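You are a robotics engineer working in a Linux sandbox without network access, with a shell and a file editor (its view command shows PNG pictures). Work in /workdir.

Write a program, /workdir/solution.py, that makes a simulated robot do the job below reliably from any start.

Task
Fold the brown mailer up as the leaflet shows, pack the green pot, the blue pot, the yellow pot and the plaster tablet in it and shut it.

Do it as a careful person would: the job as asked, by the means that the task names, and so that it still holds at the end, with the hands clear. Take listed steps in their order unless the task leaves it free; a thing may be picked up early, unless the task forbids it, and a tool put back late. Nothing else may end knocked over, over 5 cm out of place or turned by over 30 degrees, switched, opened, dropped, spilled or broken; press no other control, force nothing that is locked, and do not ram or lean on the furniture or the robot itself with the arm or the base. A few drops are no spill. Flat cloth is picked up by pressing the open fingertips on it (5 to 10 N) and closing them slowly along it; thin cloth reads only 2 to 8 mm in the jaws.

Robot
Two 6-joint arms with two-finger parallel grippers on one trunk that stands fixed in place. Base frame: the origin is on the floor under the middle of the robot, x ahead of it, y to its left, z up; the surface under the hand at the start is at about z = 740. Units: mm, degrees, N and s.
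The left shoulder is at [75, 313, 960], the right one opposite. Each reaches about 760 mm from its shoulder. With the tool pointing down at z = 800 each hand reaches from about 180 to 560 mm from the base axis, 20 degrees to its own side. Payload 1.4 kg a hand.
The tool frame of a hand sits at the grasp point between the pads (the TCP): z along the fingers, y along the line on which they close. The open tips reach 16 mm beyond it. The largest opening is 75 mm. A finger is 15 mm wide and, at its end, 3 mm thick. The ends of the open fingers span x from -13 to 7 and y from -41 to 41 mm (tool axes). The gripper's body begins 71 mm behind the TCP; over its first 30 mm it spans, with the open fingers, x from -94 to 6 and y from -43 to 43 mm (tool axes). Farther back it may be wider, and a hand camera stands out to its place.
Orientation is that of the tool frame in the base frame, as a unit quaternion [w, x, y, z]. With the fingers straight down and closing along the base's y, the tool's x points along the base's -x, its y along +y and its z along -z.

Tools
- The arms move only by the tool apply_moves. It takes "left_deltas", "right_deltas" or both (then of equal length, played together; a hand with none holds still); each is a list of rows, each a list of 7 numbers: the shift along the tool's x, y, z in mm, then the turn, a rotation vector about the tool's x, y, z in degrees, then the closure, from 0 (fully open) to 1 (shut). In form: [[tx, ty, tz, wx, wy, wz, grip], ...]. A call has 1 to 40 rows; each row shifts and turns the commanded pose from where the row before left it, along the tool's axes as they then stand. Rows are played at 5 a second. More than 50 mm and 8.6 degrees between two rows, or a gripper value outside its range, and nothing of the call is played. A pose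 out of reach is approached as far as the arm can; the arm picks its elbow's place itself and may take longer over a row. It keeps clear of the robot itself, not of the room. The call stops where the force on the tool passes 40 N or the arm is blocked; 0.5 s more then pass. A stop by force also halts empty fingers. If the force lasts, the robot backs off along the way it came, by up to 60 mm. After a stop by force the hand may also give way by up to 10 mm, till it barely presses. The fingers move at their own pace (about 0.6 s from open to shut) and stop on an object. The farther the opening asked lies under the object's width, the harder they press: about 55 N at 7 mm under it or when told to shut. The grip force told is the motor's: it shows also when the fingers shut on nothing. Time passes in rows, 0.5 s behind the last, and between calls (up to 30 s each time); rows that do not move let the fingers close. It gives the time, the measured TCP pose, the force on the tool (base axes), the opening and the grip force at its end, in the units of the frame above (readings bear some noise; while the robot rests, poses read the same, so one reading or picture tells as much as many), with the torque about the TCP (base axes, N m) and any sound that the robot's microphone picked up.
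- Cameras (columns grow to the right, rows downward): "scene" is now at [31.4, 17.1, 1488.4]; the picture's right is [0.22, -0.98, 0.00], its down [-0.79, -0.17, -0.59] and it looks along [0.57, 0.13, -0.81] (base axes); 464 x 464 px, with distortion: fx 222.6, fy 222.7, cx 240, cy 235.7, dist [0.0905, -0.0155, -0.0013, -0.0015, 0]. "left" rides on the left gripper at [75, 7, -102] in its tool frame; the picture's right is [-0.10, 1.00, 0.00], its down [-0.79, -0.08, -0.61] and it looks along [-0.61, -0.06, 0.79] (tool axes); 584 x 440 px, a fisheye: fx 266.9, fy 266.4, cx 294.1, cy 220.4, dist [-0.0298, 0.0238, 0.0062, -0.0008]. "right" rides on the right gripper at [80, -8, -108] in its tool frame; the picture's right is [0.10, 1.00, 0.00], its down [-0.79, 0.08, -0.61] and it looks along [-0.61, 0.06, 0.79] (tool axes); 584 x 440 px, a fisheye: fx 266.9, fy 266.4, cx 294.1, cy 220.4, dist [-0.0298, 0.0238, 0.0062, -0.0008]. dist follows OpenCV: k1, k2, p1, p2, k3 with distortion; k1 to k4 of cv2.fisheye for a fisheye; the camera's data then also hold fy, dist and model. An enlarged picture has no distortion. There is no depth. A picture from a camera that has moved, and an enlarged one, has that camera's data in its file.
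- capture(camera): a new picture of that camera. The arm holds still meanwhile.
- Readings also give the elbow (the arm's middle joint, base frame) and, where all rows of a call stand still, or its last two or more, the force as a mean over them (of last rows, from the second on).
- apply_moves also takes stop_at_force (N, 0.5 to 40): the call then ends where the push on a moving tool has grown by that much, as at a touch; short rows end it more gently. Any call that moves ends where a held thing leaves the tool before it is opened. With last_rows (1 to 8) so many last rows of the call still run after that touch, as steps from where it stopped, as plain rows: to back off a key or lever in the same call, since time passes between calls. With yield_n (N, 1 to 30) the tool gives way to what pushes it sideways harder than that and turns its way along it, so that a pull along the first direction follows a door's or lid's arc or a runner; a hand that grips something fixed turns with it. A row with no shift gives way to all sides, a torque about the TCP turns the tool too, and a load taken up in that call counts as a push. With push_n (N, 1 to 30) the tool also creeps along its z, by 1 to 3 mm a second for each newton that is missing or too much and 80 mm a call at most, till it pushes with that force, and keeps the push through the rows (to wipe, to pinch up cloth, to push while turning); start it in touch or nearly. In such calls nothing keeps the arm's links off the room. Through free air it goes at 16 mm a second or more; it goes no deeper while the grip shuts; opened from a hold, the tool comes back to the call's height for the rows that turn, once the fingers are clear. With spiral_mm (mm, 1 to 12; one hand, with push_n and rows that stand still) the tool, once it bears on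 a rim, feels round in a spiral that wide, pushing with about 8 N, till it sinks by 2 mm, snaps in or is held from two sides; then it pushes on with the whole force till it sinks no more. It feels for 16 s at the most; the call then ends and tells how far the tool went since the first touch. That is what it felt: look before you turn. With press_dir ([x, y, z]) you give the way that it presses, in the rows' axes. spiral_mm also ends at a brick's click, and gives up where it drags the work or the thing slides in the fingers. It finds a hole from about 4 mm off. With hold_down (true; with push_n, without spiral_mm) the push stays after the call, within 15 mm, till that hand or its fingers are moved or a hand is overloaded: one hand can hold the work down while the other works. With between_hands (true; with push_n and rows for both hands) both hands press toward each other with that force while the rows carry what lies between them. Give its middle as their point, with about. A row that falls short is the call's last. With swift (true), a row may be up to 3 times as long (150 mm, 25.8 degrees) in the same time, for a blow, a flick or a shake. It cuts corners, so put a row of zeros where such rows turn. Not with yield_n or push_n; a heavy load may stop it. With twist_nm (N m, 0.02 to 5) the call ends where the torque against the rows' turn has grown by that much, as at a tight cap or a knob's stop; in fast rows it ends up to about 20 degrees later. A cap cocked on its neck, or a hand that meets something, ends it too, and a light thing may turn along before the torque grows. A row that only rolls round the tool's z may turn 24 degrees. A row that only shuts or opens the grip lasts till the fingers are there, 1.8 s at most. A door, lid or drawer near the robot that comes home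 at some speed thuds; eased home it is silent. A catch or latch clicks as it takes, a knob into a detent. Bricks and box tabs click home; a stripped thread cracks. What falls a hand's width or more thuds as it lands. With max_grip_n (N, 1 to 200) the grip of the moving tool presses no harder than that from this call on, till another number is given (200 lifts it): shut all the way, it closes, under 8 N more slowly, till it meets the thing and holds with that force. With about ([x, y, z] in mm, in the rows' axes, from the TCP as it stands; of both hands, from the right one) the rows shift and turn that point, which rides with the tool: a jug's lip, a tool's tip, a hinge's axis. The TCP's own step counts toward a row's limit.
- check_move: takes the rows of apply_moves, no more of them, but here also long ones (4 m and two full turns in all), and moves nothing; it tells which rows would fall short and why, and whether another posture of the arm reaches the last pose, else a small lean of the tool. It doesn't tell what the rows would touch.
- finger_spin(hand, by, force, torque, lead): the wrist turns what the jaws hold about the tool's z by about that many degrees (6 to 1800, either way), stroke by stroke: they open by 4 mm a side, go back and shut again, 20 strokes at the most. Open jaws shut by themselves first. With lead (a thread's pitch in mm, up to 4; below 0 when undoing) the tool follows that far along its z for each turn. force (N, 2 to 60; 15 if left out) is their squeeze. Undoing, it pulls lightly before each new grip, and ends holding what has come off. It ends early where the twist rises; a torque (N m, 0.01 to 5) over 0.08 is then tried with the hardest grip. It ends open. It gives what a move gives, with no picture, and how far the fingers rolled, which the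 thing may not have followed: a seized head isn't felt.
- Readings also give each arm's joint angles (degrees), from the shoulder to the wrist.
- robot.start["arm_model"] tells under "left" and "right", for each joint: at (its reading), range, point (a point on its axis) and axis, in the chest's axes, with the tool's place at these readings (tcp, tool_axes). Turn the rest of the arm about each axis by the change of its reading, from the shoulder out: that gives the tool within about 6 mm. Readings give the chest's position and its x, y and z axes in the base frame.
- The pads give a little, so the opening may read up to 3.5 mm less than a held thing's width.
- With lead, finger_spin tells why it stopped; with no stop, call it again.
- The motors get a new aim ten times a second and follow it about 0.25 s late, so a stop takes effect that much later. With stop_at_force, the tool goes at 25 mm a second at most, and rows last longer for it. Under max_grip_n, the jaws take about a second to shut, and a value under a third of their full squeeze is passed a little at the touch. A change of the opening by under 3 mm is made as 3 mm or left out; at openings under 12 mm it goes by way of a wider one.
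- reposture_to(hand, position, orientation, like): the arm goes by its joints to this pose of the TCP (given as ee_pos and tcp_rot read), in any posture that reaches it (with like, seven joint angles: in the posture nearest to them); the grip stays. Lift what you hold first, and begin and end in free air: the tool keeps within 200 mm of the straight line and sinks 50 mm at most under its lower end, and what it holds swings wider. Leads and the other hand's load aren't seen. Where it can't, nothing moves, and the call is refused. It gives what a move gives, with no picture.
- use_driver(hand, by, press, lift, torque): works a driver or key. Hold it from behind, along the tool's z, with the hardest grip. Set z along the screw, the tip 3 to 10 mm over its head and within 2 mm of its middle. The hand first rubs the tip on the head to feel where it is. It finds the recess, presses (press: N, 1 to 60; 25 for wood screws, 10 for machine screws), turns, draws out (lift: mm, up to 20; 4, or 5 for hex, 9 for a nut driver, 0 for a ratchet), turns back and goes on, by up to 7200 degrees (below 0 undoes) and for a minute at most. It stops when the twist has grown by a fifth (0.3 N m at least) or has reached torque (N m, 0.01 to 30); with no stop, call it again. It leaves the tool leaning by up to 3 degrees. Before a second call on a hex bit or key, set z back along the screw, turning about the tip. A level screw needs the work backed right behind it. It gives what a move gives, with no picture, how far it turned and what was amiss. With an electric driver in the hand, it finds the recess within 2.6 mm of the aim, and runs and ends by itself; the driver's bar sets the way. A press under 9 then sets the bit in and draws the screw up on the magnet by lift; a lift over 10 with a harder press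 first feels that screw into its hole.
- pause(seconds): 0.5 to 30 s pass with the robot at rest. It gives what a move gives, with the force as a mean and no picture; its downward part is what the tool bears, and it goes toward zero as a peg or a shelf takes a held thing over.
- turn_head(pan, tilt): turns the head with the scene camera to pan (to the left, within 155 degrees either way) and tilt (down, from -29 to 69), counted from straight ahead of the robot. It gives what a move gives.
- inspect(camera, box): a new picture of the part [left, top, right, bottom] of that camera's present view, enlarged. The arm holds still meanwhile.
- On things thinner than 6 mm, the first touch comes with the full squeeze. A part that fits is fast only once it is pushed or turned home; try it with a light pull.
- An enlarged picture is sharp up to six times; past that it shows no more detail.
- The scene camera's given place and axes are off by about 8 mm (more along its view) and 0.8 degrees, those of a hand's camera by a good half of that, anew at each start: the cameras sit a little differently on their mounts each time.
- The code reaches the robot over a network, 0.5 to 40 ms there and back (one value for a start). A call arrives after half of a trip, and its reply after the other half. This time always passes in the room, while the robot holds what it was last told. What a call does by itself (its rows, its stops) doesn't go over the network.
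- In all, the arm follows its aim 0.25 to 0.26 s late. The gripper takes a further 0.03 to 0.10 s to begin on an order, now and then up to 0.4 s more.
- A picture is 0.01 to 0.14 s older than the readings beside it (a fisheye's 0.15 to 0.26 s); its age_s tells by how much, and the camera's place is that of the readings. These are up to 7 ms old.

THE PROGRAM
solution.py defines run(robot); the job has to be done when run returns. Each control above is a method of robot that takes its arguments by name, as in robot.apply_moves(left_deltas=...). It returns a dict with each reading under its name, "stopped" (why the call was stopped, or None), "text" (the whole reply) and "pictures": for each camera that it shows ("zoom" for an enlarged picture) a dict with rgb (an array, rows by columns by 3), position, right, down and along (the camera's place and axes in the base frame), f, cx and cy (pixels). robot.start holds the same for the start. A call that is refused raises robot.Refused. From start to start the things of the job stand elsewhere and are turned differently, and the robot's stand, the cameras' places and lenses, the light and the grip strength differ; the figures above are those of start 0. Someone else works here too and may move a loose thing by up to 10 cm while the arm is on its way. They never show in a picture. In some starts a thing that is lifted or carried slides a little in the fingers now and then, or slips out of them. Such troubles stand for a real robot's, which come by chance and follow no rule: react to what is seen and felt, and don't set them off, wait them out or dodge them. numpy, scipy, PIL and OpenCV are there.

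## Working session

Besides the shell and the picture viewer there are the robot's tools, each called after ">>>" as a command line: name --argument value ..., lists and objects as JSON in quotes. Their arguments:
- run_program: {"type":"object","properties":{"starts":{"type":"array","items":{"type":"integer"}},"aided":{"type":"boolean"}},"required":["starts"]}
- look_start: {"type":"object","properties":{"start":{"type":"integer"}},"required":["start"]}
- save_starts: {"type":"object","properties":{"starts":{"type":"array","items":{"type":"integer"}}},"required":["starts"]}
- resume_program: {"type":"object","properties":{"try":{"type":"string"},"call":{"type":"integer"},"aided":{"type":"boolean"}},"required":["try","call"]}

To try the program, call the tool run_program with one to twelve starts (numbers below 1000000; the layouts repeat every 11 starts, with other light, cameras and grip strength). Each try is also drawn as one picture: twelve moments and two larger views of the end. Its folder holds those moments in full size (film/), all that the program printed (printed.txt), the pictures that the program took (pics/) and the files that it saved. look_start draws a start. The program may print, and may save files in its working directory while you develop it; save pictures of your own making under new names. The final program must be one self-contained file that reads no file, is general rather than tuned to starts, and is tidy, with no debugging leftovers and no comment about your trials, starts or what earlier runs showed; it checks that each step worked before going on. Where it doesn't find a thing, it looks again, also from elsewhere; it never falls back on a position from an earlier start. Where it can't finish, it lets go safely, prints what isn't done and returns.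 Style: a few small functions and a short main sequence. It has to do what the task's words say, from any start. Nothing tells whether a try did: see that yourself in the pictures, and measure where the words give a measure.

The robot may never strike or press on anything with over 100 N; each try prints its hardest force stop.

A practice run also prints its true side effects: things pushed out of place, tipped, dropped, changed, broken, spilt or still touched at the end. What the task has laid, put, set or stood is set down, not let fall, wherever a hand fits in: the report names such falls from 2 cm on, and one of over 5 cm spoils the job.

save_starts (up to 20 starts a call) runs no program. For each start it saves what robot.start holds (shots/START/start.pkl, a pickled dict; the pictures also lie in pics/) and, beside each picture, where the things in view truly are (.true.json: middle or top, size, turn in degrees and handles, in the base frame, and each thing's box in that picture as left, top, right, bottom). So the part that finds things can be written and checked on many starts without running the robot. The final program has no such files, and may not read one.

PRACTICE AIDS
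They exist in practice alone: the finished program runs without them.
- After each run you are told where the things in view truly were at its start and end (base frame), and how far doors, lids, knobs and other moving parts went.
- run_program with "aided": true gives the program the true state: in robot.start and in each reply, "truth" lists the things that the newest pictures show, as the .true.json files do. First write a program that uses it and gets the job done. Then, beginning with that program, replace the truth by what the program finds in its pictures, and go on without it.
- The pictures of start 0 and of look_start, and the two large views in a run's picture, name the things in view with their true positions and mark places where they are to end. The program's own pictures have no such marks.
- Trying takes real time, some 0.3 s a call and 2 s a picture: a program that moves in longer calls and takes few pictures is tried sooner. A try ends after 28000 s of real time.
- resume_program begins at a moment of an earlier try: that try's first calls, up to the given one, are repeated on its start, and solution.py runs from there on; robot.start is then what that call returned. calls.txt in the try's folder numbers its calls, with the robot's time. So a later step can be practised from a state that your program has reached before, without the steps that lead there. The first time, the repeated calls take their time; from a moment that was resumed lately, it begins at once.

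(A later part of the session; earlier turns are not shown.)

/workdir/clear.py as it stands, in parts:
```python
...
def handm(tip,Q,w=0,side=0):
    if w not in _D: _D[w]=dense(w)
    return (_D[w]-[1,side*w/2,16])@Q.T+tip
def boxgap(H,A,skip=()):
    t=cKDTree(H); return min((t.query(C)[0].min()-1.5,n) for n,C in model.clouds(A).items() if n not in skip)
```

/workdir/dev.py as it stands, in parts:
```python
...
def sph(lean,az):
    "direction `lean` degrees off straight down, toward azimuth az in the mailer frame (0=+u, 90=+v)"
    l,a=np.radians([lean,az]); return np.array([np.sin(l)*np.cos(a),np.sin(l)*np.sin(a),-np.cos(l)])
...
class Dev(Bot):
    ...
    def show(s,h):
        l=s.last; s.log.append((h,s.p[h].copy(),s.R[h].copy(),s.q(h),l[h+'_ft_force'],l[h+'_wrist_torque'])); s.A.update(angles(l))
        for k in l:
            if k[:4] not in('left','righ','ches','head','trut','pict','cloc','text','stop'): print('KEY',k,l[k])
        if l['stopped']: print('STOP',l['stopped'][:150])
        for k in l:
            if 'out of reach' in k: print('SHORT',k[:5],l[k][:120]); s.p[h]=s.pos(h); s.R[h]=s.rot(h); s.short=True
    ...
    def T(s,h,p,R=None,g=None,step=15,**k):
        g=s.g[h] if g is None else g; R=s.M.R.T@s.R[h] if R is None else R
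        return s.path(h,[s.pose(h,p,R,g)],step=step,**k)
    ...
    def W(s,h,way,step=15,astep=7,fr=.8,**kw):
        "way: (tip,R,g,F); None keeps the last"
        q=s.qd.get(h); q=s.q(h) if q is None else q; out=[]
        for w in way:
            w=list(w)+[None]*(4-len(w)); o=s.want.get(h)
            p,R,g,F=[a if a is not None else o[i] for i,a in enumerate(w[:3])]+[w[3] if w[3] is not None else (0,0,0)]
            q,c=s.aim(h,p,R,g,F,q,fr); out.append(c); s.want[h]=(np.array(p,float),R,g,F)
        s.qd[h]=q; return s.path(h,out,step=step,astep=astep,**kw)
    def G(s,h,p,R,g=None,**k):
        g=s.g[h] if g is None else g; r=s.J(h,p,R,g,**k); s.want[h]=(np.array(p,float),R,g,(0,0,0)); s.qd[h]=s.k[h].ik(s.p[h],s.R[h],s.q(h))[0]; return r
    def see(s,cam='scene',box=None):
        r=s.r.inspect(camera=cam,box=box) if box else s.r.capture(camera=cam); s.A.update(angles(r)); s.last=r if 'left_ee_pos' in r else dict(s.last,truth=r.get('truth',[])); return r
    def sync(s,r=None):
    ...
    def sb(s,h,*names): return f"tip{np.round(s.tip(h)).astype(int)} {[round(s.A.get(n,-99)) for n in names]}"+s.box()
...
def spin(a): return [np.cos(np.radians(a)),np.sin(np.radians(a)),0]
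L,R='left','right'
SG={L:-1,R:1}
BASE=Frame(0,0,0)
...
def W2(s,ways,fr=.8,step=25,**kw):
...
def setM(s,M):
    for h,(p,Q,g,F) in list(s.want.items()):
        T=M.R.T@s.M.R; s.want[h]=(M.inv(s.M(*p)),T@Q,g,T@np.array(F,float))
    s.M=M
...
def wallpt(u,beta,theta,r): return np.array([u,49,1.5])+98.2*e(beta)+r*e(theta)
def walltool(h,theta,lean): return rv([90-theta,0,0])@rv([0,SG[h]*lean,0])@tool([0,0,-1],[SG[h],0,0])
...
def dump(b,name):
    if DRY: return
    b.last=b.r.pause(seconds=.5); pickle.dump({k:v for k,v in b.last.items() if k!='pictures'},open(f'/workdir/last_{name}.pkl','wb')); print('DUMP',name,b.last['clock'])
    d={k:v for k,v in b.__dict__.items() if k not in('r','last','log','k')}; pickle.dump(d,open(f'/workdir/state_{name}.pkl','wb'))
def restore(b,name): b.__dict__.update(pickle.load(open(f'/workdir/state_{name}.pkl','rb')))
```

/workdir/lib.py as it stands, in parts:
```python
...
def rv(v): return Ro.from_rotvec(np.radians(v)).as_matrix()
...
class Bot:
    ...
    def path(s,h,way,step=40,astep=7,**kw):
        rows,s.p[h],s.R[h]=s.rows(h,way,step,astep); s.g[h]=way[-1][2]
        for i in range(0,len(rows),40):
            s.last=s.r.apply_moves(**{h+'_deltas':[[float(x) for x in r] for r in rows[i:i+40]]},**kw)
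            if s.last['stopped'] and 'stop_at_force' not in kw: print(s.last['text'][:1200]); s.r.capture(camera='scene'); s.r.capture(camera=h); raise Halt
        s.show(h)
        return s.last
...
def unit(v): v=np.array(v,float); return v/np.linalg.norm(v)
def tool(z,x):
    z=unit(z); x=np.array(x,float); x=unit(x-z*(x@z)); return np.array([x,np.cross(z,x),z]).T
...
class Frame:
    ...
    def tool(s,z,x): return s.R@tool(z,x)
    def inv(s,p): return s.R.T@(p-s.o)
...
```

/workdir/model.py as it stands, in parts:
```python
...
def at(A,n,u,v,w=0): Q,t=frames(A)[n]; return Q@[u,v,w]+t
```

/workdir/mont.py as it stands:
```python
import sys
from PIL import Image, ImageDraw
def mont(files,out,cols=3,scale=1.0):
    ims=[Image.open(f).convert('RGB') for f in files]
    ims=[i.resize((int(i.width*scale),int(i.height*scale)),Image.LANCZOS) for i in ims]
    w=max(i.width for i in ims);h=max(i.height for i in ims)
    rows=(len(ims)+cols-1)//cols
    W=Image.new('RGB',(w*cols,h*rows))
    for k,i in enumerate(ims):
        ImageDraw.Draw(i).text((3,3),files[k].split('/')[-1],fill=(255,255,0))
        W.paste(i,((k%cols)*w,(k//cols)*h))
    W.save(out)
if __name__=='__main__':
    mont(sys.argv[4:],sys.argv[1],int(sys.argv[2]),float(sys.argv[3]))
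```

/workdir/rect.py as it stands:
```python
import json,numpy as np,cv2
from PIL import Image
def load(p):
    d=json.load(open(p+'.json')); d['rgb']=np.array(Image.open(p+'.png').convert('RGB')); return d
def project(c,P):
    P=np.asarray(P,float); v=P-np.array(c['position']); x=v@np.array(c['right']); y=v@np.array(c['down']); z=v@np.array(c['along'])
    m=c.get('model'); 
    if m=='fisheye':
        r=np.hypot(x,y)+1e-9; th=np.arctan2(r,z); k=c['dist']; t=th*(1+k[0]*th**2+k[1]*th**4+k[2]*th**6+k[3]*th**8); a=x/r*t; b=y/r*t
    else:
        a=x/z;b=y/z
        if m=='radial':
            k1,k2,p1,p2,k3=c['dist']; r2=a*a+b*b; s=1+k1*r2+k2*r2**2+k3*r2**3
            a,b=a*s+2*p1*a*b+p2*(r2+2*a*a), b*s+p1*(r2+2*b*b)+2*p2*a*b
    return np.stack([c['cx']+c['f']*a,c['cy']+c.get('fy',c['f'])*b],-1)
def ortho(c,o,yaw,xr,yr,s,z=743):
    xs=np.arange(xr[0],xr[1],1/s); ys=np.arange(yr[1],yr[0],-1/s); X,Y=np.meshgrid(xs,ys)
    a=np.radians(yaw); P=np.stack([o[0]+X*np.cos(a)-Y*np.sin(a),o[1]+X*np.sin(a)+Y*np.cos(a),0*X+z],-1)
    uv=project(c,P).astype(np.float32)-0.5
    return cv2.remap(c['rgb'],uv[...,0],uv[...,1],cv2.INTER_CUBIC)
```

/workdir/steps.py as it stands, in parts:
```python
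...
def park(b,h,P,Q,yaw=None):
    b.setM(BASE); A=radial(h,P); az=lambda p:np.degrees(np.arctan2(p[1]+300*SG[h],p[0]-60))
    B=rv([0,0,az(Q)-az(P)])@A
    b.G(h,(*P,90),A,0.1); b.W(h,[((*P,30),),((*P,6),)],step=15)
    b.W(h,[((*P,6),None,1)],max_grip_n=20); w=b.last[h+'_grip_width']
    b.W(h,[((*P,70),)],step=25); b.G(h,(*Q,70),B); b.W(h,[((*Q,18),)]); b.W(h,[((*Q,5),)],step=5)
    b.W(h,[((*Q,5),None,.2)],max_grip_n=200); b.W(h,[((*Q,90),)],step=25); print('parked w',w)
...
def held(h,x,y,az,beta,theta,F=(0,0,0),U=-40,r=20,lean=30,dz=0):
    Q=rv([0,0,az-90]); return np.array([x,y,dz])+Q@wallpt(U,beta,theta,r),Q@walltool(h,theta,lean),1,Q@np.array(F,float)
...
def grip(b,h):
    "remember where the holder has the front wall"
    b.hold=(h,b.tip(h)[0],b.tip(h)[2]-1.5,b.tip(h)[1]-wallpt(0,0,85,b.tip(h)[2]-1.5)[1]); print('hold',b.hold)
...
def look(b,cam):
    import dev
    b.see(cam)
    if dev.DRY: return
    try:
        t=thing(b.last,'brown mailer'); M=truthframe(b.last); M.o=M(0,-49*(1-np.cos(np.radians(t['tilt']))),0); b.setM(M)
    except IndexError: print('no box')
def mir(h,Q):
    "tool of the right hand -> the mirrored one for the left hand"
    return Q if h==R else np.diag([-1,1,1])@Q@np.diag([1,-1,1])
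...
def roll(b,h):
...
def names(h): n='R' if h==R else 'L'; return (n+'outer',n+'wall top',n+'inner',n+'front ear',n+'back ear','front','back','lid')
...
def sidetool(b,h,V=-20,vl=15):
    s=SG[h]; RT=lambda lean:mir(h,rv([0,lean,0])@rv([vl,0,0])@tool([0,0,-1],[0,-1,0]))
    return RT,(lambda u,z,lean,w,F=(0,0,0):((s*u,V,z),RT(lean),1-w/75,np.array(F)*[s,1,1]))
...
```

View /workdir/m.png

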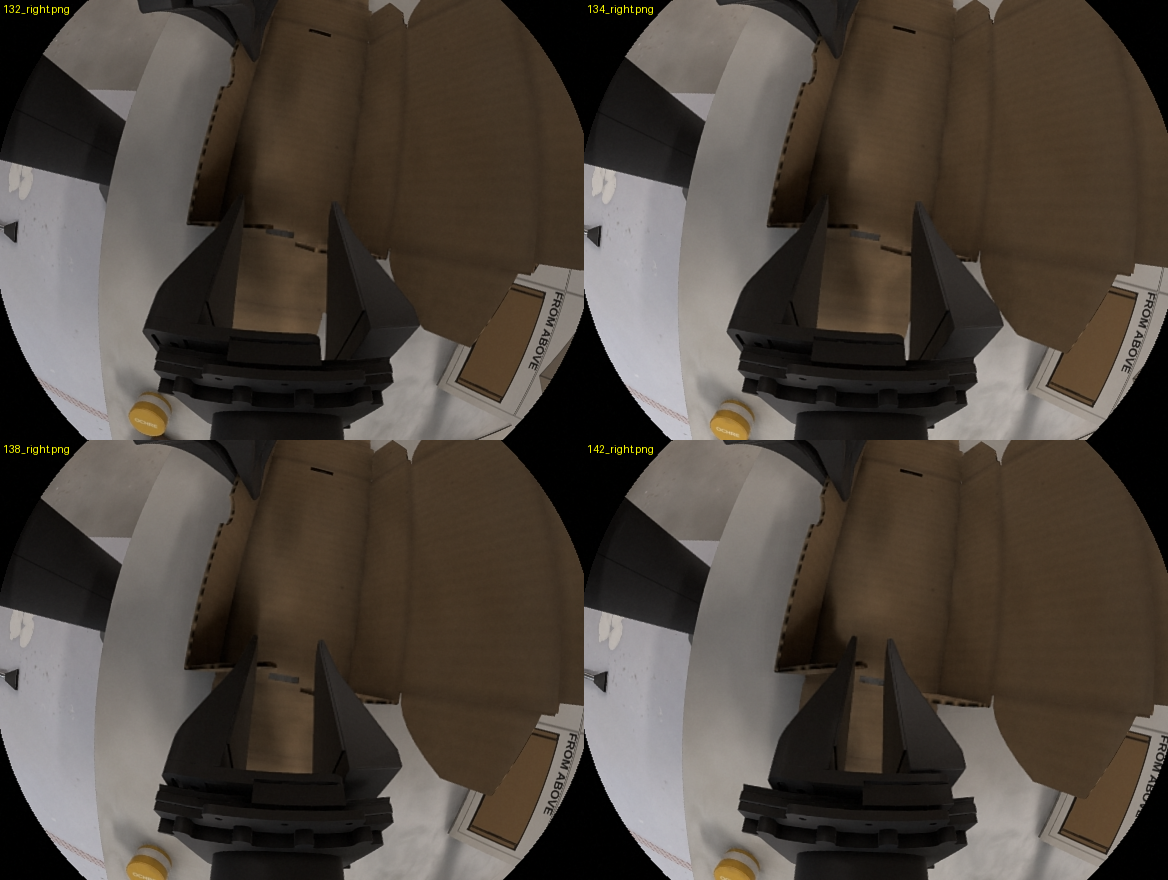

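```bash
cd /workdir
cat > t4.py <<'E'
from steps import *
from clear import *
for w,th in(('back',72),('front',88)):
  for lam,yaw,vl,r,z in((38,0,0,26,32),(42,0,0,26,34),(42,0,8,26,34),(42,10,0,26,34)):
    sv=-1 if w=='front' else 1; ear='R'+w+' ear'; Q=rv([vl,0,0])@rv([0,0,yaw])@tool(sph(lam,180),spin(180)); out=[]
    for a in(-30,0,30,60,90,120,150,160):
        A={'front':88,'back':72,ear:max(a,0)}; tip=at(dict(A,**{ear:a}),ear,99.7+r,sv*(49+z),-4)
        H=handm(tip,Q); g=boxgap(H,A,skip=(ear,)); e=boxgap(H,A,skip=[n for n in model.PANELS if n!=ear])[0]
        out.append(f"{a}:{g[0]:.0f}{g[1][:6]}/{e:.0f}")
    print(w,lam,yaw,vl,' '.join(out))
E
python3 t4.py
```

```text
back 38 0 0 -30:18Rlid w/4 0:20Rlid w/-1 30:19Rlid w/-1 60:19Rlid w/-0 90:14Rlid w/-1 120:3Rlid w/0 150:1Rlid w/1 160:0Rlid w/1
back 42 0 0 -30:19Rlid w/5 0:20Rlid w/-1 30:20Rlid w/-0 60:20Rlid w/-0 90:18Rlid w/-0 120:5Rlid w/-1 150:2Rlid w/0 160:0Rlid w/1
back 42 0 8 -30:19Rinner/3 0:20Rlid w/-1 30:21back/-0 60:22back/-1 90:22Rlid w/-0 120:12Rlid w/-1 150:3Rlid w/1 160:0Rlid w/1
back 42 10 0 -30:20Rlid w/7 0:19Rlid w/0 30:17Rlid w/-0 60:14Rlid w/-1 90:10Rlid w/-0 120:4Rlid w/-1 150:-1Rlid w/1 160:-1Rlid w/1
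front 38 0 0 -30:20front/9 0:21front/-1 30:20front/-0 60:21front/0 90:21front/0 120:16front/0 150:6front/0 160:2front/-0
front 42 0 0 -30:21front/9 0:21front/-1 30:21front/-1 60:21front/-1 90:21front/-1 120:16front/-1 150:6front/-1 160:2front/-0
front 42 0 8 -30:21front/9 0:21front/-1 30:21front/-1 60:21front/-0 90:20Rinner/-1 120:13front/-1 150:4front/-1 160:0front/-1
front 42 10 0 -30:21front/4 0:21front/-1 30:21front/-0 60:21front/-0 90:21Rinner/-1 120:18front/-1 150:10front/-1 160:6front/-1
```

```bash
cd /workdir; cat > s2.py <<'E'
from dev import *
from model import at
from steps import look,mir,names,held,sidetool,thing
def other(h): return L if h==R else R
def say(b,h,m=''): print(m,b.sb(h,*names(h)).replace('-99','.'),b.last[h+'_grip_width'])
def pitch(b):
    b.setM(BASE); S=lambda m='':print(m,b.sb(L,'front','back','lid'))
    b.W(L,[held(L,406-22*t,27-52*t,-2+60*t,50+10*t,50+15*t,dz=8) for t in np.linspace(0,1,7)])
    b.W(L,[held(L,400-.53*d,-.85*d,58,t,t,(0,1.5,-4)) for t,d in zip(range(70,141,10),(30,30,25,15,5,0,0,0))]+[held(L,400,0,58,156,156,(0,0,-10))]); b.last=b.r.pause(seconds=5); b.show(L); S('top')
    b.W(L,[held(L,400,0,58,t,t,dz=z) for t,z in((135,5),(120,15),(105,20),(90,20),(75,20))],step=20); S('back')
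    b.W(L,[held(L,400,0,58,70-50*t,75+15*t,dz=12) for t in np.linspace(0,1,5)]+[held(L,400,0,58,8,90,dz=5),held(L,400,0,58,0,95,(0,0,-4))],step=15); S('base down')
    b.W(L,[held(L,400,0,58,0,t,(0,0,-8)) for t in(110,125,140,146)]); b.last=b.r.pause(seconds=4); b.show(L); b.see(L); S('front over')
    b.W(L,[held(L,400,0,58,0,120,(0,0,-3)),held(L,400,0,58,0,95,dz=3)]+[held(L,400,0,58-58*t,8,90,dz=6) for t in np.linspace(0,1,7)],step=20)
    b.W(L,[held(L,400,0,0,0,85,(0,0,-8))],step=8); S('down')
def note(b,h):
    "remember where the holder has the front wall"
    t=b.tip(h); b.hold=(h,t[0],t[2]-1.5,t[1]-wallpt(0,0,85,t[2]-1.5)[1]); b.Mh=b.M; print('hold',np.array(b.hold[1:]))
def hold(b,beta,theta,N=10):
    h,U,r,dv=b.hold; T=b.M.R.T@b.Mh.R
    return (b.M.inv(b.Mh(*(wallpt(U,beta,theta,r)+[0,dv,0]))),T@walltool(h,theta,30),1,np.array([0,0,-N]))
def ears(b,h):
    s=SG[h]; n='R' if s>0 else 'L'; b.side[h]=0
    for w in('front','back'):
        sv=-1 if w=='front' else 1; ear=n+w+' ear'; Q=mir(h,rv([8*(sv>0),0,0])@rv([0,0,10*(sv<0)])@tool(sph(42,180),spin(180)))
        tip=lambda a,r=26,off=4:at({'front':b.A['front'],'back':b.A['back'],ear:a},ear,s*(99.7+r),sv*(49+34),-off)
        b.G(h,tip(-35,32)+[s*45,0,25],Q,1); look(b,h); b.W(h,[(tip(-35,32),)],step=20); print('start',b.tip(h)-tip(-35,32))
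        b.W(h,[(tip(a),) for a in range(-10,141,15)]+[(tip(158,26,0),None,None,1.5*unit(tip(150)-tip(140)))],step=10); b.see(h)
        b.last=b.r.pause(seconds=3); b.show(h); say(b,h,ear)
        b.W(h,[(tip(a,28,8),) for a in(115,90,60)]+[(tip(50,30,10)+[s*35,0,25],)],step=20); b.see(h); say(b,h,'rest')
def letgo(b,h):
    "the holder opens and lifts off the front wall"
    s=SG[h]; b.W(h,[hold(b,0,80,0)]); p,Q=b.tip(h),b.want[h][1]
    b.W(h,[(p,Q,1),(p,Q,.6),(p,Q,.6),(p+[s*30,-5,55],Q,.6),(p+[s*130,0,110],Q,.6)],step=20)
def pinch(b,h,U=55):
    s=SG[h]; b.side[h]=0; Q=walltool(h,80,30); p=lambda r:wallpt(s*U,0,80,r)+[s*(r-20)*.55,0,0]
    b.G(h,p(110),Q,.5); look(b,h); b.W(h,[(p(60),),(p(20),)],step=15); b.W(h,[(p(20),None,g) for g in(.65,.8,.9,1,1)]); say(b,h,'pinched')
    b.W(h,[(wallpt(s*U,0,85,20),walltool(h,85,30),1,(0,0,-8))]); look(b,'scene'); note(b,h)
def under(b,h):
    "the holder pitches the box so that the other hand gets under the side flap, and lifts it"
    o=other(h); RT,pt=sidetool(b,h); b.side[h]=np.sign(RT(45)[2,1])
    b.G(h,*pt(270,60,45,0)[:3]); b.W(o,[hold(b,t,88,0) for t in(10,20,30)]); look(b,h); say(b,h,'pitched')
    b.W(h,[pt(228,12,45,0),pt(196,10,45,0),pt(190,28,45,0)],step=10); say(b,h,'under')
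    b.W(o,[hold(b,15,82,0),hold(b,5,75,0),hold(b,0,75,10)]); look(b,h); say(b,h,'laid')
    b.W(h,[pt(u,z,45,0) for u,z in((178,48),(160,68),(135,82),(110,86),(95,84))],step=10); b.last=b.r.pause(seconds=2); b.show(h); say(b,h,'up')
    b.W(h,[pt(u,z,45,0) for u,z in((125,82),(160,66),(195,45),(240,50))],step=15); b.see(h); say(b,h,'rest')
def rails(b,h,N=12,lam=40,u=76):
    s=SG[h]; b.side[h]=0; Q=mir(h,rv([0,0,4])@tool(sph(lam,180),spin(180)))
    pt=lambda z,w,F=0:((s*u,0,z),Q,1-w/75,(0,0,-F))
    b.G(h,*pt(110,48)[:3]); look(b,h); b.W(h,[pt(70,48),pt(58,48)],step=15); b.see(h); say(b,h,'above')
    b.W(h,[pt(50,48),pt(47,48,3)],step=5); say(b,h,'touch')
    for z,w,F in((44,40,5),(41,32,7),(38,24,9),(36,16,N)):
        b.W(h,[pt(z,w,F)],step=5); say(b,h,w)
    b.see(h)
def roll(b,h):
    RT,pt=sidetool(b,h); b.side[h]=np.sign(RT(45)[2,1])
    b.G(h,*pt(230,60,45,0)[:3]); look(b,'scene')
    b.W(h,[pt(185,42,45,0),pt(170,58,45,15),pt(160,68,45,35),pt(150,74,45,58)],step=10); say(b,h,'opened')
    b.W(h,[pt(130,82,45,58),pt(110,84,45,58),pt(92,80,45,58)],step=10); b.see(h); say(b,h,'up')
    for p in((78,75,45,58),(65,69,45,58),(62,53,31,52),(67,35,18,41),(80,23,10,26),(90,18,3,16),(94,18,2,12),(96,18,2,0)):
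        b.W(h,[pt(*p)],step=8); say(b,h,p); print([l for l in b.last['text'].split('\n') if 'click' in l or 'sound' in l])
E
cat > solution.py <<'E'
import sys,os; sys.path.insert(0,'/workdir')
from s2 import *
import dev
def run(robot):
    b=Dev(robot); restore(b,'pinched'); pitch(b)
    if dev.DRY: b.setM(Frame(416,-4,-90)); b.A.update(front=85,back=72)
    look(b,'scene'); note(b,L); b.W(L,[hold(b,0,88)]); dump(b,'walls')
    ears(b,R); b.W(R,[((230,0,120),)],step=30); letgo(b,L); look(b,'scene'); dump(b,'earsR')
    pinch(b,R); b.W(R,[hold(b,0,88)]); ears(b,L); dump(b,'earsL')
    under(b,L); letgo(b,R); dump(b,'leftup'); rails(b,R); dump(b,'rails'); roll(b,L); b.see(); dump(b,'rollL')
E
cp state_walls.pkl old_state_walls.pkl; python3 dry.py pinched
```

```text
cmd calls 91 time 137
!! call 6 {'left body z': 7}
!! call 13 {'right body z': -12}
!! call 15 {'right body z': -14}
!! call 16 {'right body z': -10}
!! call 19 {'right body z': 2}
!! call 21 {'right body z': 5}
!! call 23 {'right body z': -15}
!! call 24 {'right body z': 3}
!! call 40 {'left body z': -17}
!! call 42 {'left body z': -17}
!! call 43 {'left body z': -13}
!! call 46 {'left body z': 7}
!! call 48 {'left body z': 5}
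!! call 50 {'left body z': -20}
!! call 51 {'left body z': 5}
phys calls 91 time 129
```

```bash
cd /workdir; sed -i 's/s.A.update(angles(l))/s.A.update({} if DRY else angles(l))/; s/s.A.update(angles(r)); s.last=r/s.A.update({} if DRY else angles(r)); s.last=r/' dev.py; python3 dry.py pinched
```

```text
cmd calls 91 time 135
!! call 6 {'left body z': 7}
!! call 23 {'right body z': -2}
!! call 24 {'right body z': 5}
!! call 42 {'left body z': 6}
!! call 43 {'left body z': 8}
!! call 50 {'left body z': -1}
!! call 51 {'left body z': 5}
phys calls 91 time 128
```

```bash
cd /workdir; sed -i 's/tool(sph(42,180),spin(180)))/tool(sph(37,180),spin(180)))/; s/sv\*(49+34),-off)/sv*(49+34),-off)+[0,0,max(0,-a)*.15]/' s2.py; python3 dry.py pinched
```

```text
cmd calls 91 time 135
!! call 6 {'left body z': 7}
phys calls 91 time 127
```

>>> resume_program --try "025_start0" --call 67 --aided true

```text
start 0: the program ran to its end; ended at 289 s after 97 calls; force stops 0; side effects: post box is still touched; picture: runs/044_start0/film.png
truly, at the start (base frame, mm): brown mailer middle [416.0, 61.0, 741.0], turned -94.0 degrees; green pot middle [593.0, 257.0, 754.0], turned 108.0 degrees; brown mailer inside top [420.0, 60.0, 743.0], turned -94.0 degrees; blue pot middle [528.0, 335.0, 754.0], turned 101.0 degrees; yellow pot middle [586.0, -125.0, 754.0], turned 15.0 degrees; plaster tablet middle [559.0, -211.0, 750.0], turned -95.0 degrees; tall blue weir middle [500.0, -400.0, 784.0], turned -90.0 degrees; middle yellow weir middle [500.0, -440.0, 779.0], turned -90.0 degrees; trap lid middle [388.0, -595.0, 753.0], turned -90.0 degrees; low green weir middle [500.0, -360.0, 774.0], turned -90.0 degrees; trap tank middle [570.0, -609.0, 792.0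], turned -90.0 degrees; brown mailer left inner wall middle [428.0, 246.0, 741.0], turned to 0.0 degrees (shut 90.0, open 0.0); brown mailer right inner wall middle [404.0, -125.0, 741.0], turned to 0.0 degrees (shut 90.0, open 0.0); brown mailer left wall top middle [426.0, 218.0, 741.0], turned to 0.0 degrees (shut 90.0, open 0.0); plate middle [680.0, 690.0, 831.0], turned 90.0 degrees; brown mailer left front ear middle [351.0, 186.0, 741.0], turned to -0.0 degrees (shut 90.0, open 0.0)
truly, at the end (base frame, mm): brown mailer middle [413.0, -4.0, 741.0], turned -89.0 degrees; brown mailer inside top [417.0, -4.0, 743.0], turned -89.0 degrees; blue pot middle [330.0, 376.0, 754.0], turned 113.0 degrees; yellow pot middle [329.0, -299.0, 754.0], turned -4.0 degrees; plaster tablet middle [331.0, -367.0, 750.0], turned -116.0 degrees; brown mailer right outer wall middle [416.0, -133.0, 742.0], turned to 0.5 degrees (shut 90.0, open 0.0); brown mailer left front ear middle [370.0, 112.0, 767.0], turned to 34.2 degrees (shut 90.0, open 0.0); brown mailer right front ear middle [384.0, -102.0, 768.0], turned to 97.2 degrees (shut 90.0, open 0.0); brown mailer left outer wall middle [410.0, 125.0, 742.0], turned to -0.0 degrees (shut 90.0, open 0.0); brown mailer right back ear middle [471.0, -124.0, 765.0], turned to 0.3 degrees (shut 90.0, open 0.0); brown mailer right wall top middle [417.0, -162.0, 742.0], turned to 0.3 degrees (shut 90.0, open 0.0); brown mailer left back ear middle [465.0, 118.0, 765.0], turned to 1.1 degrees (shut 90.0, open 0.0); brown mailer left wall top middle [409.0, 153.0, 743.0], turned to 29.6 degrees (shut 90.0, open 0.0); brown mailer right inner wall middle [418.0, -190.0, 742.0], turned to 0.1 degrees (shut 90.0, open 0.0); brown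 mailer left inner wall middle [409.0, 178.0, 757.0], turned to -0.9 degrees (shut 90.0, open 0.0); brown mailer right lid wing middle [490.0, -113.0, 837.0], turned to 0.9 degrees (shut 90.0, open 0.0)
truly, parts that move: brown mailer left inner wall turns from 90 (shut) to 0 (open) degrees: 0 at the start, -0.9 to 12.7 on the way, -0.9 at the end; brown mailer right inner wall turns from 90 (shut) to 0 (open) degrees: 0 at the start, 0 to 0.2 on the way, 0.1 at the end; brown mailer left wall top turns from 90 (shut) to 0 (open) degrees: 0 at the start, 0 to 33.8 on the way, 29.6 at the end; brown mailer left front ear turns from 90 (shut) to 0 (open) degrees: -0 at the start, -16.1 to 34.2 on the way, 34.2 at the end; brown mailer front wall turns from 90 (shut) to 0 (open) degrees: 3.4 at the start, 2.8 to 143.7 on the way, 82.7 at the end; brown mailer right wall top turns from 90 (shut) to 0 (open) degrees: 0.2 at the start, 0.2 to 0.4 on the way, 0.3 at the end; brown mailer left outer wall turns from 90 (shut) to 0 (open) degrees: 0.2 at the start, -2.3 to 2.8 on the way, -0 at the end; brown mailer right outer wall turns from 90 (shut) to 0 (open) degrees: 0.5 at the start, -1 to 2.1 on the way, 0.5 at the end
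3  30  59] [0, 0, 0, 98, 0, 89, 82, 0] box[ 3 -2  2] yaw-91.0 tilt0 0.0
DUMP earsR 187.9
pinched tip[ 55 -50  22] [0, 0, 0, 98, 0, 79, 79, 1] box[-3  2  2] yaw-87.0 tilt0 2.2
hold [57.5 18.5 -3.8]
start [-2.4 17.6  2.2]
Lfront ear tip[-66 -31  37] [1, 0, 0, 31, 1, 88, 78, 1] box[4 1 2] yaw-83.0 tilt0 0.0
rest tip[-156  -25   54] [1, 0, 0, 34, 1, 88, 78, 1] box[4 1 2] yaw-83.0 tilt0 0.0
start [6.4 9.5 1.1]
Lback ear tip[-85  72  34] [1, 0, 0, 34, 2, 88, 78, 1] box[5 3 2] yaw-86.0 tilt0 0.0
rest tip[-156   51   62] [1, 0, 0, 34, 1, 89, 78, 1] box[3 0 2] yaw-83.0 tilt0 0.0
DUMP earsL 229.9
pitched tip[-261   -8   50] [1, 0, 0, 34, 1, 64, 77, 1] box[ 0  5 23] yaw-83.0 tilt25 0.0
under tip[-192   -2   18] [3, 7, 6, 34, 1, 66, 77, 1] box[ 8  2 23] yaw-83.0 tilt24 0.0
laid tip[-196  -12   17] [3, 15, 13, 34, 1, 76, 77, 1] box[0 0 2] yaw-85.0 tilt0 0.0
up tip[-91  -9  83] [1, 34, 0, 34, 1, 76, 77, 1] box[0 0 2] yaw-85.0 tilt0 0.0
rest tip[-234   -8   43] [1, 34, 0, 34, 1, 76, 76, 1] box[0 1 2] yaw-85.0 tilt0 0.0
DUMP leftup 257.9
above tip[77 -1 58] [1, 0, 0, 97, 0, 80, 76, 0] box[0 0 1] yaw-83.0 tilt0 48.2
touch tip[77 -1 46] [1, 0, 0, 98, 0, 82, 76, 0] box[0 0 1] yaw-83.0 tilt0 48.1
40 tip[79 -4 37] [1, 0, 0, 98, 0, 93, 76, 0] box[ 2 -6  1] yaw-86.0 tilt0 40.1
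32 tip[81 -5 33] [1, 0, 0, 98, 0, 93, 76, 0] box[ 2 -8  1] yaw-86.0 tilt0 32.0
24 tip[82 -5 30] [1, 0, 0, 98, 0, 93, 76, 0] box[ 3 -8  1] yaw-86.0 tilt0 23.9
16 tip[ 91 -18   2] [0, 0, 0, 97, 0, 83, 75, 0] box[  1 -14   1] yaw-89.0 tilt0 15.8
DUMP rails 274.6
opened tip[-146  -10   70] [0, 30, -1, 34, 1, 83, 75, 0] box[0 0 1] yaw-89.0 tilt0 57.8
up tip[-89 -11  78] [0, 30, -1, 34, 1, 83, 75, 0] box[0 0 1] yaw-89.0 tilt0 57.8
(78, 75, 45, 58) tip[-75 -13  71] [0, 30, -1, 34, 1, 83, 75, 0] box[0 0 1] yaw-89.0 tilt0 57.8
[]
(65, 69, 45, 58) tip[-61  -6  70] [0, 30, -1, 34, 1, 83, 75, 0] box[0 0 1] yaw-89.0 tilt0 57.8
[]
(62, 53, 31, 52) tip[-58  -8  52] [0, 30, -1, 34, 1, 83, 75, 0] box[0 0 1] yaw-89.0 tilt0 51.8
[]
(67, 35, 18, 41) tip[-63  -6  35] [0, 30, -1, 34, 1, 83, 75, 0] box[0 0 1] yaw-89.0 tilt0 40.9
[]
(80, 23, 10, 26) tip[-75  -6  22] [0, 30, -1, 34, 1, 83, 75, 0] box[0 0 1] yaw-89.0 tilt0 25.9
[]
(90, 18, 3, 16) tip[-85  -5  19] [0, 30, -1, 34, 1, 83, 75, 0] box[0 0 1] yaw-89.0 tilt0 15.8
[]
(94, 18, 2, 12) tip[-89  -5  18] [0, 30, -1, 34, 1, 83, 75, 0] box[0 0 1] yaw-89.0 tilt0 11.9
[]
(96, 18, 2, 0) tip[-91  -5  17] [0, 30, -1, 34, 1, 83, 75, 0] box[0 0 1] yaw-89.0 tilt0 0.0
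[]
DUMP rollL 289.5
```

```bash
cd /workdir; head -16 runs/044_start0/printed.txt | cut -c1-170; ls runs/044_start0/pics | grep png | tr '\n' ' '; grep -n pause runs/044_start0/calls.txt | cut -c1-60
```

```text
top tip[463 156  57] [3, 141, 14] box[470  90  36] yaw-31.0 tilt155
back tip[383  35 132] [5, 73, 1] box[429  35  74] yaw-32.0 tilt69
base down tip[355 -27  19] [91, 73, 1] box[415  -3   3] yaw-33.0 tilt2
front over tip[364 -10   8] [144, 48, -2] box[418   2   1] yaw-34.0 tilt0
down tip[358  39  13] [84, 63, -2] box[411   5   1] yaw-89.0 tilt0
hold [-35.   12.   -2.3]
DUMP walls 153.3
start [ 2.  -1.6 -1. ]
Rfront ear tip[ 75 -43  34] [1, 0, 0, 171, -1, 89, 64, -2] box[1 0 2] yaw-89.0 tilt0 0.0
rest tip[161 -35  60] [1, 0, 0, 98, -1, 89, 64, -2] box[1 0 1] yaw-89.0 tilt0 0.0
start [ 0.6 -0.9  0.2]
Rback ear tip[89 64 32] [1, 0, 0, 98, 2, 88, 92, 0] box[-2  2  2] yaw-88.0 tilt0 0.0
KEY the left forearm leant on something, up to 4 N 
rest tip[163  30  59] [0, 0, 0, 98, 0, 89, 82, 0] box[ 3 -2  2] yaw-91.0 tilt0 0.0
DUMP earsR 187.9
pinched tip[ 55 -50  22] [0, 0, 0, 98, 0, 79, 79, 1] box[-3  2  2] yaw-87.0 tilt0 2.2
100_left.png 103_scene.png 107_right.png 111_right.png 115_right.png 117_right.png 120_right.png 124_right.png 128_scene.png 131_right.png 136_scene.png 139_left.png 143_left.png 146_left.png 148_left.png 152_left.png 155_left.png 160_left.png 163_left.png 168_left.png 174_right.png 176_right.png 182_right.png 185_scene.png 188_left.png 197_scene.png 46:46 87.9 s pause
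67:67 116.0 s pause
70:70 130.0 s pause
74:74 144.5 s pause
80:80 153.3 s pause
86:86 166.9 s pause
94:94 178.6 s pause
101:101 187.9 s pause
114:114 215.6 s pause
122:122 226.9 s pause
125:125 229.9 s pause
133:133 248.8 s pause
138:138 257.9 s pause
149:149 274.6 s pause
164:164 289.5 s pause
```

```bash
cd /workdir; P=runs/044_start0/pics; python3 mont.py m.png 3 0.8 $P/117_right.png $P/120_right.png $P/139_left.png $P/143_left.png $P/148_left.png $P/152_left.png
```

```text
(no output)
```

View /workdir/m.png

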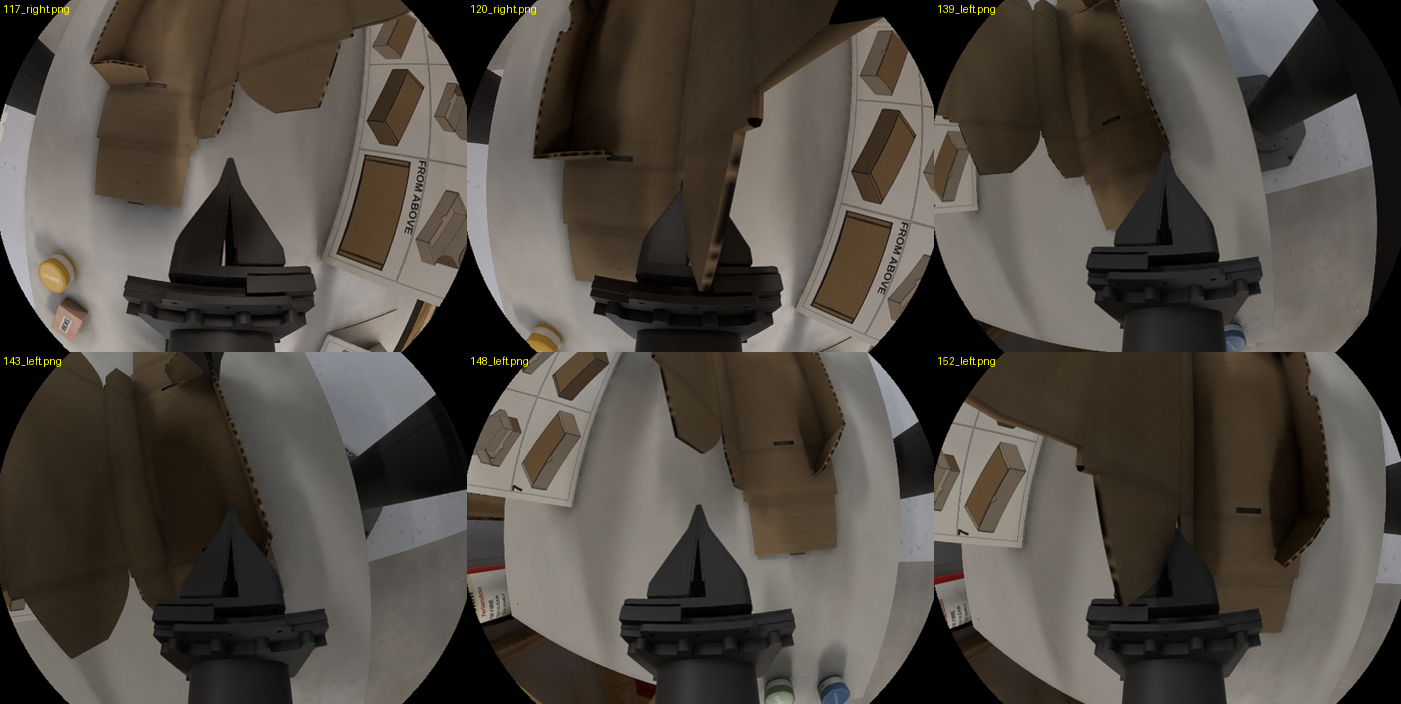

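```bash
cd /workdir; sed -n 100,113p runs/044_start0/calls.txt | cut -c1-150; cat > t4.py <<'E'
from rect import *
from lib import *
import model,json,sys
from PIL import ImageDraw
p='runs/044_start0/pics/139_left'
c=load(p); print({k:v for k,v in c.items() if k!='rgb'})
E
python3 t4.py; ls runs/044_start0/pics | grep 139; ls runs/044_start0 runs/044_start0/film
```

```text
100 186.9 s capture
101 187.9 s pause
102 194.2 s apply_moves
103 194.2 s capture
104 196.5 s apply_moves
105 198.4 s apply_moves
106 199.6 s apply_moves
107 199.6 s capture
108 200.3 s apply_moves
109 207.1 s apply_moves
110 207.1 s capture
111 208.2 s apply_moves
112 212.0 s apply_moves
113 212.0 s capture
{'position': [344.2, 171.4, 937.0], 'right': [-0.9758, 0.1844, -0.1176], 'down': [0.1845, 0.9828, 0.0096], 'along': [0.1173, -0.0123, -0.993], 'f': 266.9, 'cx': 294.1, 'cy': 220.4, 'fy': 266.4, 'dist': [-0.0298, 0.0238, 0.0062, -0.0008], 'model': 'fisheye', 'age_s': 0.188}
139_left.json
139_left.png
runs/044_start0:
calls.txt
film
film.png
pics
printed.txt
solution.py

runs/044_start0/film:
00_115s.png
01_134s.png
02_145s.png
03_160s.png
04_179s.png
05_187s.png
06_200s.png
07_212s.png
08_237s.png
09_265s.png
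10_275s.png
11_289s.png
```

```bash
cd /workdir
python3 - <<'E'
s=open('s2.py').read()
a=s.index('def pitch'); b=s.index('def note')
s=s[:a]+'from steps import pitch\n'+s[b:]
a=s.index('def ears'); b=s.index('def letgo')
s=s[:a]+'''def ears(b,h):
    s=SG[h]; n='R' if s>0 else 'L'; b.side[h]=0
    for w in('front','back'):
        sv=-1 if w=='front' else 1; ear=n+w+' ear'; Q=mir(h,rv([0,0,10*(sv<0)])@tool(sph(33,180),spin(180))); c=50 if sv<0 else 53
        def tip(a,r=32,off=3,F=0,z=20):
            d,t=np.array(spin(a)),np.array(spin(a+90)); m=np.array([s,-sv,1])
            return np.array([s*99.7,sv*c,z])+m*(r*d-off*t),Q,1,m*F*t
        p0=tip(-45,40)[0]; far=p0+[s*45,0,10]
        b.G(h,far+[0,0,50],Q,1); look(b,h); b.W(h,[(far+[0,0,25],),(far,),(p0,)],step=20); print('start',b.tip(h)-p0)
        b.W(h,[tip(-20,36)]+[tip(a,F=1.5) for a in range(0,91,15)],step=10); b.see(h); say(b,h,'half')
        b.W(h,[tip(a,r,F=1.5) for a,r in((110,31),(130,29),(150,27))]+[tip(165,26,0,2)],step=10); b.see(h)
        b.last=b.r.pause(seconds=3); b.show(h); say(b,h,ear)
        b.W(h,[tip(a,30,8) for a in(115,90,60)]+[(tip(50,30,10)[0]+[s*35,0,25],)],step=20); b.see(h); say(b,h,'rest')
'''+s[b:]
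a=s.index('def letgo'); b=s.index('def under')
s=s[:a]+'''def letgo(b,h,theta=65):
    "the holder opens and lifts off the front wall"
    s=SG[h]; b.W(h,[hold(b,0,theta,0)]); p,Q=b.tip(h),b.want[h][1]; up=-Q[:,2]
    b.W(h,[(p,Q,1),(p,Q,.6),(p,Q,.6),(p+60*up,Q,.6),(p+90*up+[s*90,0,30],Q,.6)],step=20)
def pinch(b,h,U=55,t=55,lean=15):
    s=SG[h]; b.side[h]=0; b.lean=lean; Q=walltool(h,t,lean); p=lambda r:wallpt(s*U,0,t,r)
    b.G(h,p(100)+[0,0,40],Q,.45); look(b,h); b.W(h,[(p(90),),(p(60),),(p(20),)],step=15); b.W(h,[(p(20),None,g) for g in(.65,.8,.9,1,1)]); say(b,h,'pinched')
    b.W(h,[(wallpt(s*U,0,t,20),walltool(h,t,lean),1,(0,0,-8)) for t in(60,72,85)]); look(b,'scene'); note(b,h)
'''+s[b:]
s=s.replace("T@walltool(h,theta,30)","T@walltool(h,theta,getattr(b,'lean',30))")
a=s.index('def rails'); b=s.index('def roll')
s=s[:a]+'''def rails(b,h,N=12,lam=40,u=76):
    s=SG[h]; o=other(h); b.side[h]=0; Q=mir(h,rv([0,0,4])@tool(sph(lam,180),spin(180)))
    pt=lambda z,w,F=0:((s*u,0,z),Q,1-w/75,(0,0,-F))
    b.W(o,[hold(b,0,80)]); b.G(h,*pt(100,44)[:3]); look(b,h); b.W(h,[pt(85,44),pt(70,44),pt(58,44)],step=15); b.see(h); say(b,h,'above')
    b.W(h,[pt(50,44),pt(46,44,4)],step=5); b.see(h); say(b,h,'touch'); dump(b,'touch')
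    b.W2({h:[pt(43,36,6),pt(40,28,8),pt(37,20,N)],o:[hold(b,0,t,5) for t in(85,90,94)]},step=6); b.see(h); say(b,h,'closed')
    letgo(b,o,92); b.see(h); say(b,h,'alone')
'''+s[b:]
open('s2.py','w').write(s)
E
cat > solution.py <<'E'
import sys,os; sys.path.insert(0,'/workdir')
from s2 import *
import dev
def run(robot):
    b=Dev(robot); restore(b,'pinched'); pitch(b)
    if dev.DRY: b.setM(Frame(416,-4,-90)); b.A.update(front=85,back=72)
    look(b,'scene'); note(b,L); b.W(L,[hold(b,0,88)]); dump(b,'walls')
    ears(b,R); dump(b,'earsR'); under(b,R); b.W(R,[((240,-60,130),)],step=30); letgo(b,L); look(b,'scene'); dump(b,'rightup')
    pinch(b,R); b.W(R,[hold(b,0,88)]); ears(b,L); dump(b,'earsL')
    rails(b,L); dump(b,'rails'); roll(b,R); b.see(); dump(b,'rollR')
E
python3 dry.py pinched
```

```text
cmd calls 95 time 132

phys calls 95 time 122
```

```bash
cd /workdir; python3 - <<'E'
s=open('s2.py').read()
s=s.replace("b.see(h); say(b,h,'rest')\ndef letgo","b.see(h); say(b,h,'rest'); need(b.A.get(ear,0)>80)\ndef letgo")
s=s.replace("def other(h)","import dev\ndef need(c):\n    if not(c or dev.DRY): raise Halt\ndef other(h)")
open('s2.py','w').write(s)
E
grep -c need s2.py
```

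```text
2
```

>>> resume_program --try "025_start0" --call 67 --aided true

```text
start 0: the program crashed; ended at 250 s after 72 calls; force stops 0; side effects: post box front is still touched; picture: runs/045_start0/film.png
truly, at the start (base frame, mm): brown mailer middle [416.0, 61.0, 741.0], turned -94.0 degrees; green pot middle [593.0, 257.0, 754.0], turned 108.0 degrees; brown mailer inside top [420.0, 60.0, 743.0], turned -94.0 degrees; blue pot middle [528.0, 335.0, 754.0], turned 101.0 degrees; yellow pot middle [586.0, -125.0, 754.0], turned 15.0 degrees; plaster tablet middle [559.0, -211.0, 750.0], turned -95.0 degrees; tall blue weir middle [500.0, -400.0, 784.0], turned -90.0 degrees; middle yellow weir middle [500.0, -440.0, 779.0], turned -90.0 degrees; trap lid middle [388.0, -595.0, 753.0], turned -90.0 degrees; low green weir middle [500.0, -360.0, 774.0], turned -90.0 degrees; trap tank middle [570.0, -609.0, 792.0], turned -90.0 degrees; brown mailer left inner wall middle [428.0, 246.0, 741.0], turned to 0.0 degrees (shut 90.0, open 0.0); brown mailer right inner wall middle [404.0, -125.0, 741.0], turned to 0.0 degrees (shut 90.0, open 0.0); brown mailer left wall top middle [426.0, 218.0, 741.0], turned to 0.0 degrees (shut 90.0, open 0.0); plate middle [680.0, 690.0, 831.0], turned 90.0 degrees; brown mailer left front ear middle [351.0, 186.0, 741.0], turned to -0.0 degrees (shut 90.0, open 0.0)
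truly, at the end (base frame, mm): brown mailer middle [428.0, -16.0, 741.0], turned -81.0 degrees; green pot middle [400.0, 377.0, 754.0], turned 125.0 degrees; brown mailer inside top [432.0, -15.0, 743.0], turned -81.0 degrees; blue pot middle [330.0, 376.0, 754.0], turned 113.0 degrees; yellow pot middle [329.0, -299.0, 754.0], turned -4.0 degrees; plaster tablet middle [331.0, -367.0, 750.0], turned -116.0 degrees; brown mailer right front ear middle [415.0, -116.0, 766.0], turned to 99.0 degrees (shut 90.0, open 0.0); brown mailer left back ear middle [457.0, 111.0, 766.0], turned to 10.7 degrees (shut 90.0, open 0.0); brown mailer front wall middle [379.0, -23.0, 767.0], turned to 89.6 degrees (shut 90.0, open 0.0); brown mailer left lid wing middle [476.0, 103.0, 839.0], turned to -1.3 degrees (shut 90.0, open 0.0); brown mailer left wall top middle [403.0, 140.0, 742.0], turned to -0.0 degrees (shut 90.0, open 0.0); brown mailer left inner wall middle [399.0, 168.0, 742.0], turned to -0.0 degrees (shut 90.0, open 0.0); brown mailer right outer wall middle [447.0, -135.0, 760.0], turned to 46.1 degrees (shut 90.0, open 0.0); brown mailer left outer wall middle [408.0, 112.0, 742.0], turned to 0.6 degrees (shut 90.0, open 0.0); brown mailer right back ear middle [475.0, -109.0, 769.0], turned to 92.5 degrees (shut 90.0, open 0.0); brown mailer right wall top middle [450.0, -155.0, 781.0], turned to 1.3 degrees (shut 90.0, open 0.0)
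truly, parts that move: brown mailer left inner wall turns from 90 (shut) to 0 (open) degrees: 0 at the start, 0 to 0 on the way, -0 at the end; brown mailer right inner wall turns from 90 (shut) to 0 (open) degrees: 0 at the start, 0 to 6.3 on the way, 1.3 at the end; brown mailer left wall top turns from 90 (shut) to 0 (open) degrees: 0 at the start, 0 to 0 on the way, -0 at the end; brown mailer left front ear turns from 90 (shut) to 0 (open) degrees: -0 at the start, -0 to 165.2 on the way, 94.1 at the end; brown mailer front wall turns from 90 (shut) to 0 (open) degrees: 3.4 at the start, 2.8 to 89.6 on the way, 89.6 at the end; brown mailer right wall top turns from 90 (shut) to 0 (open) degrees: 0.2 at the start, 0.2 to 7.1 on the way, 1.3 at the end; brown mailer left outer wall turns from 90 (shut) to 0 (open) degrees: 0.2 at the start, -2.3 to 1.1 on the way, 0.6 at the end; brown mailer right outer wall turns from 90 (shut) to 0 (open) degrees: 0.5 at the start, -1.1 to 89.9 on the way, 46.1 at the end
1.2 -1.7 -1. ]
half tip[101 -17  23] [1, 0, 0, 94, 0, 86, 73, 1] box[0 0 1] yaw-91.0 tilt0 0.0
Rfront ear tip[ 75 -44  21] [1, 0, 0, 172, 0, 86, 73, 1] box[0 0 1] yaw-91.0 tilt0 0.0
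rest tip[162 -37  44] [1, 0, 0, 99, 0, 86, 73, 1] box[0 0 1] yaw-91.0 tilt0 0.0
start [ 1.2 -0.6  0.5]
half tip[103  21  19] [1, 0, 0, 99, 91, 86, 81, 1] box[0 0 1] yaw-91.0 tilt0 0.0
Rback ear tip[75 51 23] [1, 0, 0, 99, 162, 86, 64, 1] box[0 0 1] yaw-91.0 tilt0 0.0
rest tip[162  35  43] [1, 0, 0, 99, 93, 86, 65, 1] box[0 0 1] yaw-91.0 tilt0 0.0
DUMP earsR 176.3
pitched tip[269 -23  56] [1, 0, 0, 99, 93, 56, 65, 1] box[ 0  6 26] yaw-91.0 tilt29 0.0
under tip[195 -19  26] [6, 3, 2, 99, 93, 56, 65, 1] box[-1  6 26] yaw-91.0 tilt29 0.0
laid tip[202 -30  25] [11, 7, 6, 99, 93, 72, 66, 1] box[0 0 1] yaw-89.0 tilt0 0.0
up tip[ 98 -23  82] [90, 6, 5, 99, 93, 72, 66, 1] box[1 1 1] yaw-89.0 tilt0 0.0
rest tip[241 -21  50] [47, 1, 1, 99, 93, 72, 66, 1] box[1 1 1] yaw-89.0 tilt0 0.0
DUMP rightup 205.4
pinched tip[ 53 -58  21] [46, 1, 1, 99, 92, 54, 68, 0] box[-6 -2  2] yaw-85.0 tilt1 2.2
hold [54.6 17.7 -3.3]
start [ 8.1 14.5 -4.4]
half tip[-92  -2  22] [1, 0, 0, 102, 1, 88, 68, 0] box[2 2 4] yaw-83.0 tilt1 0.0
Lfront ear tip[-67 -39  16] [1, 0, 0, 164, 1, 88, 68, 0] box[2 0 3] yaw-82.0 tilt1 0.0
rest tip[-155  -24   39] [1, 0, 0, 94, 1, 88, 68, 0] box[2 0 3] yaw-82.0 tilt1 0.0
start [ 8.2 14.6  5. ]
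half tip[-102   45   18] [1, 0, 0, 94, 24, 89, 68, 0] box[ 4 -3  1] yaw-81.0 tilt0 0.0
Lback ear tip[-77  74  23] [1, 0, 0, 94, 11, 89, 68, 0] box[8 3 2] yaw-85.0 tilt0 0.0
rest tip[-155   48   43] [1, 0, 0, 94, 11, 90, 68, 0] box[ 7 -3  1] yaw-81.0 tilt0 0.0
Traceback (most recent call last):
  File "solution.py", line 9, in run
    pinch(b,R); b.W(R,[hold(b,0,88)]); ears(b,L); dump(b,'earsL')
                                       ~~~~^^^^^
  File "/workdir/s2.py", line 28, in ears
    b.W(h,[tip(a,30,8) for a in(115,90,60)]+[(tip(50,30,10)[0]+[s*35,0,25],)],step=20); b.see(h); say(b,h,'rest'); need(b.A.get(ear,0)>80)
                                                                                                                   ~~~~^^^^^^^^^^^^^^^^^^^
  File "/workdir/s2.py", line 6, in need
    if not(c or dev.DRY): raise Halt
                          ^^^^^^^^^^
lib.Halt
```

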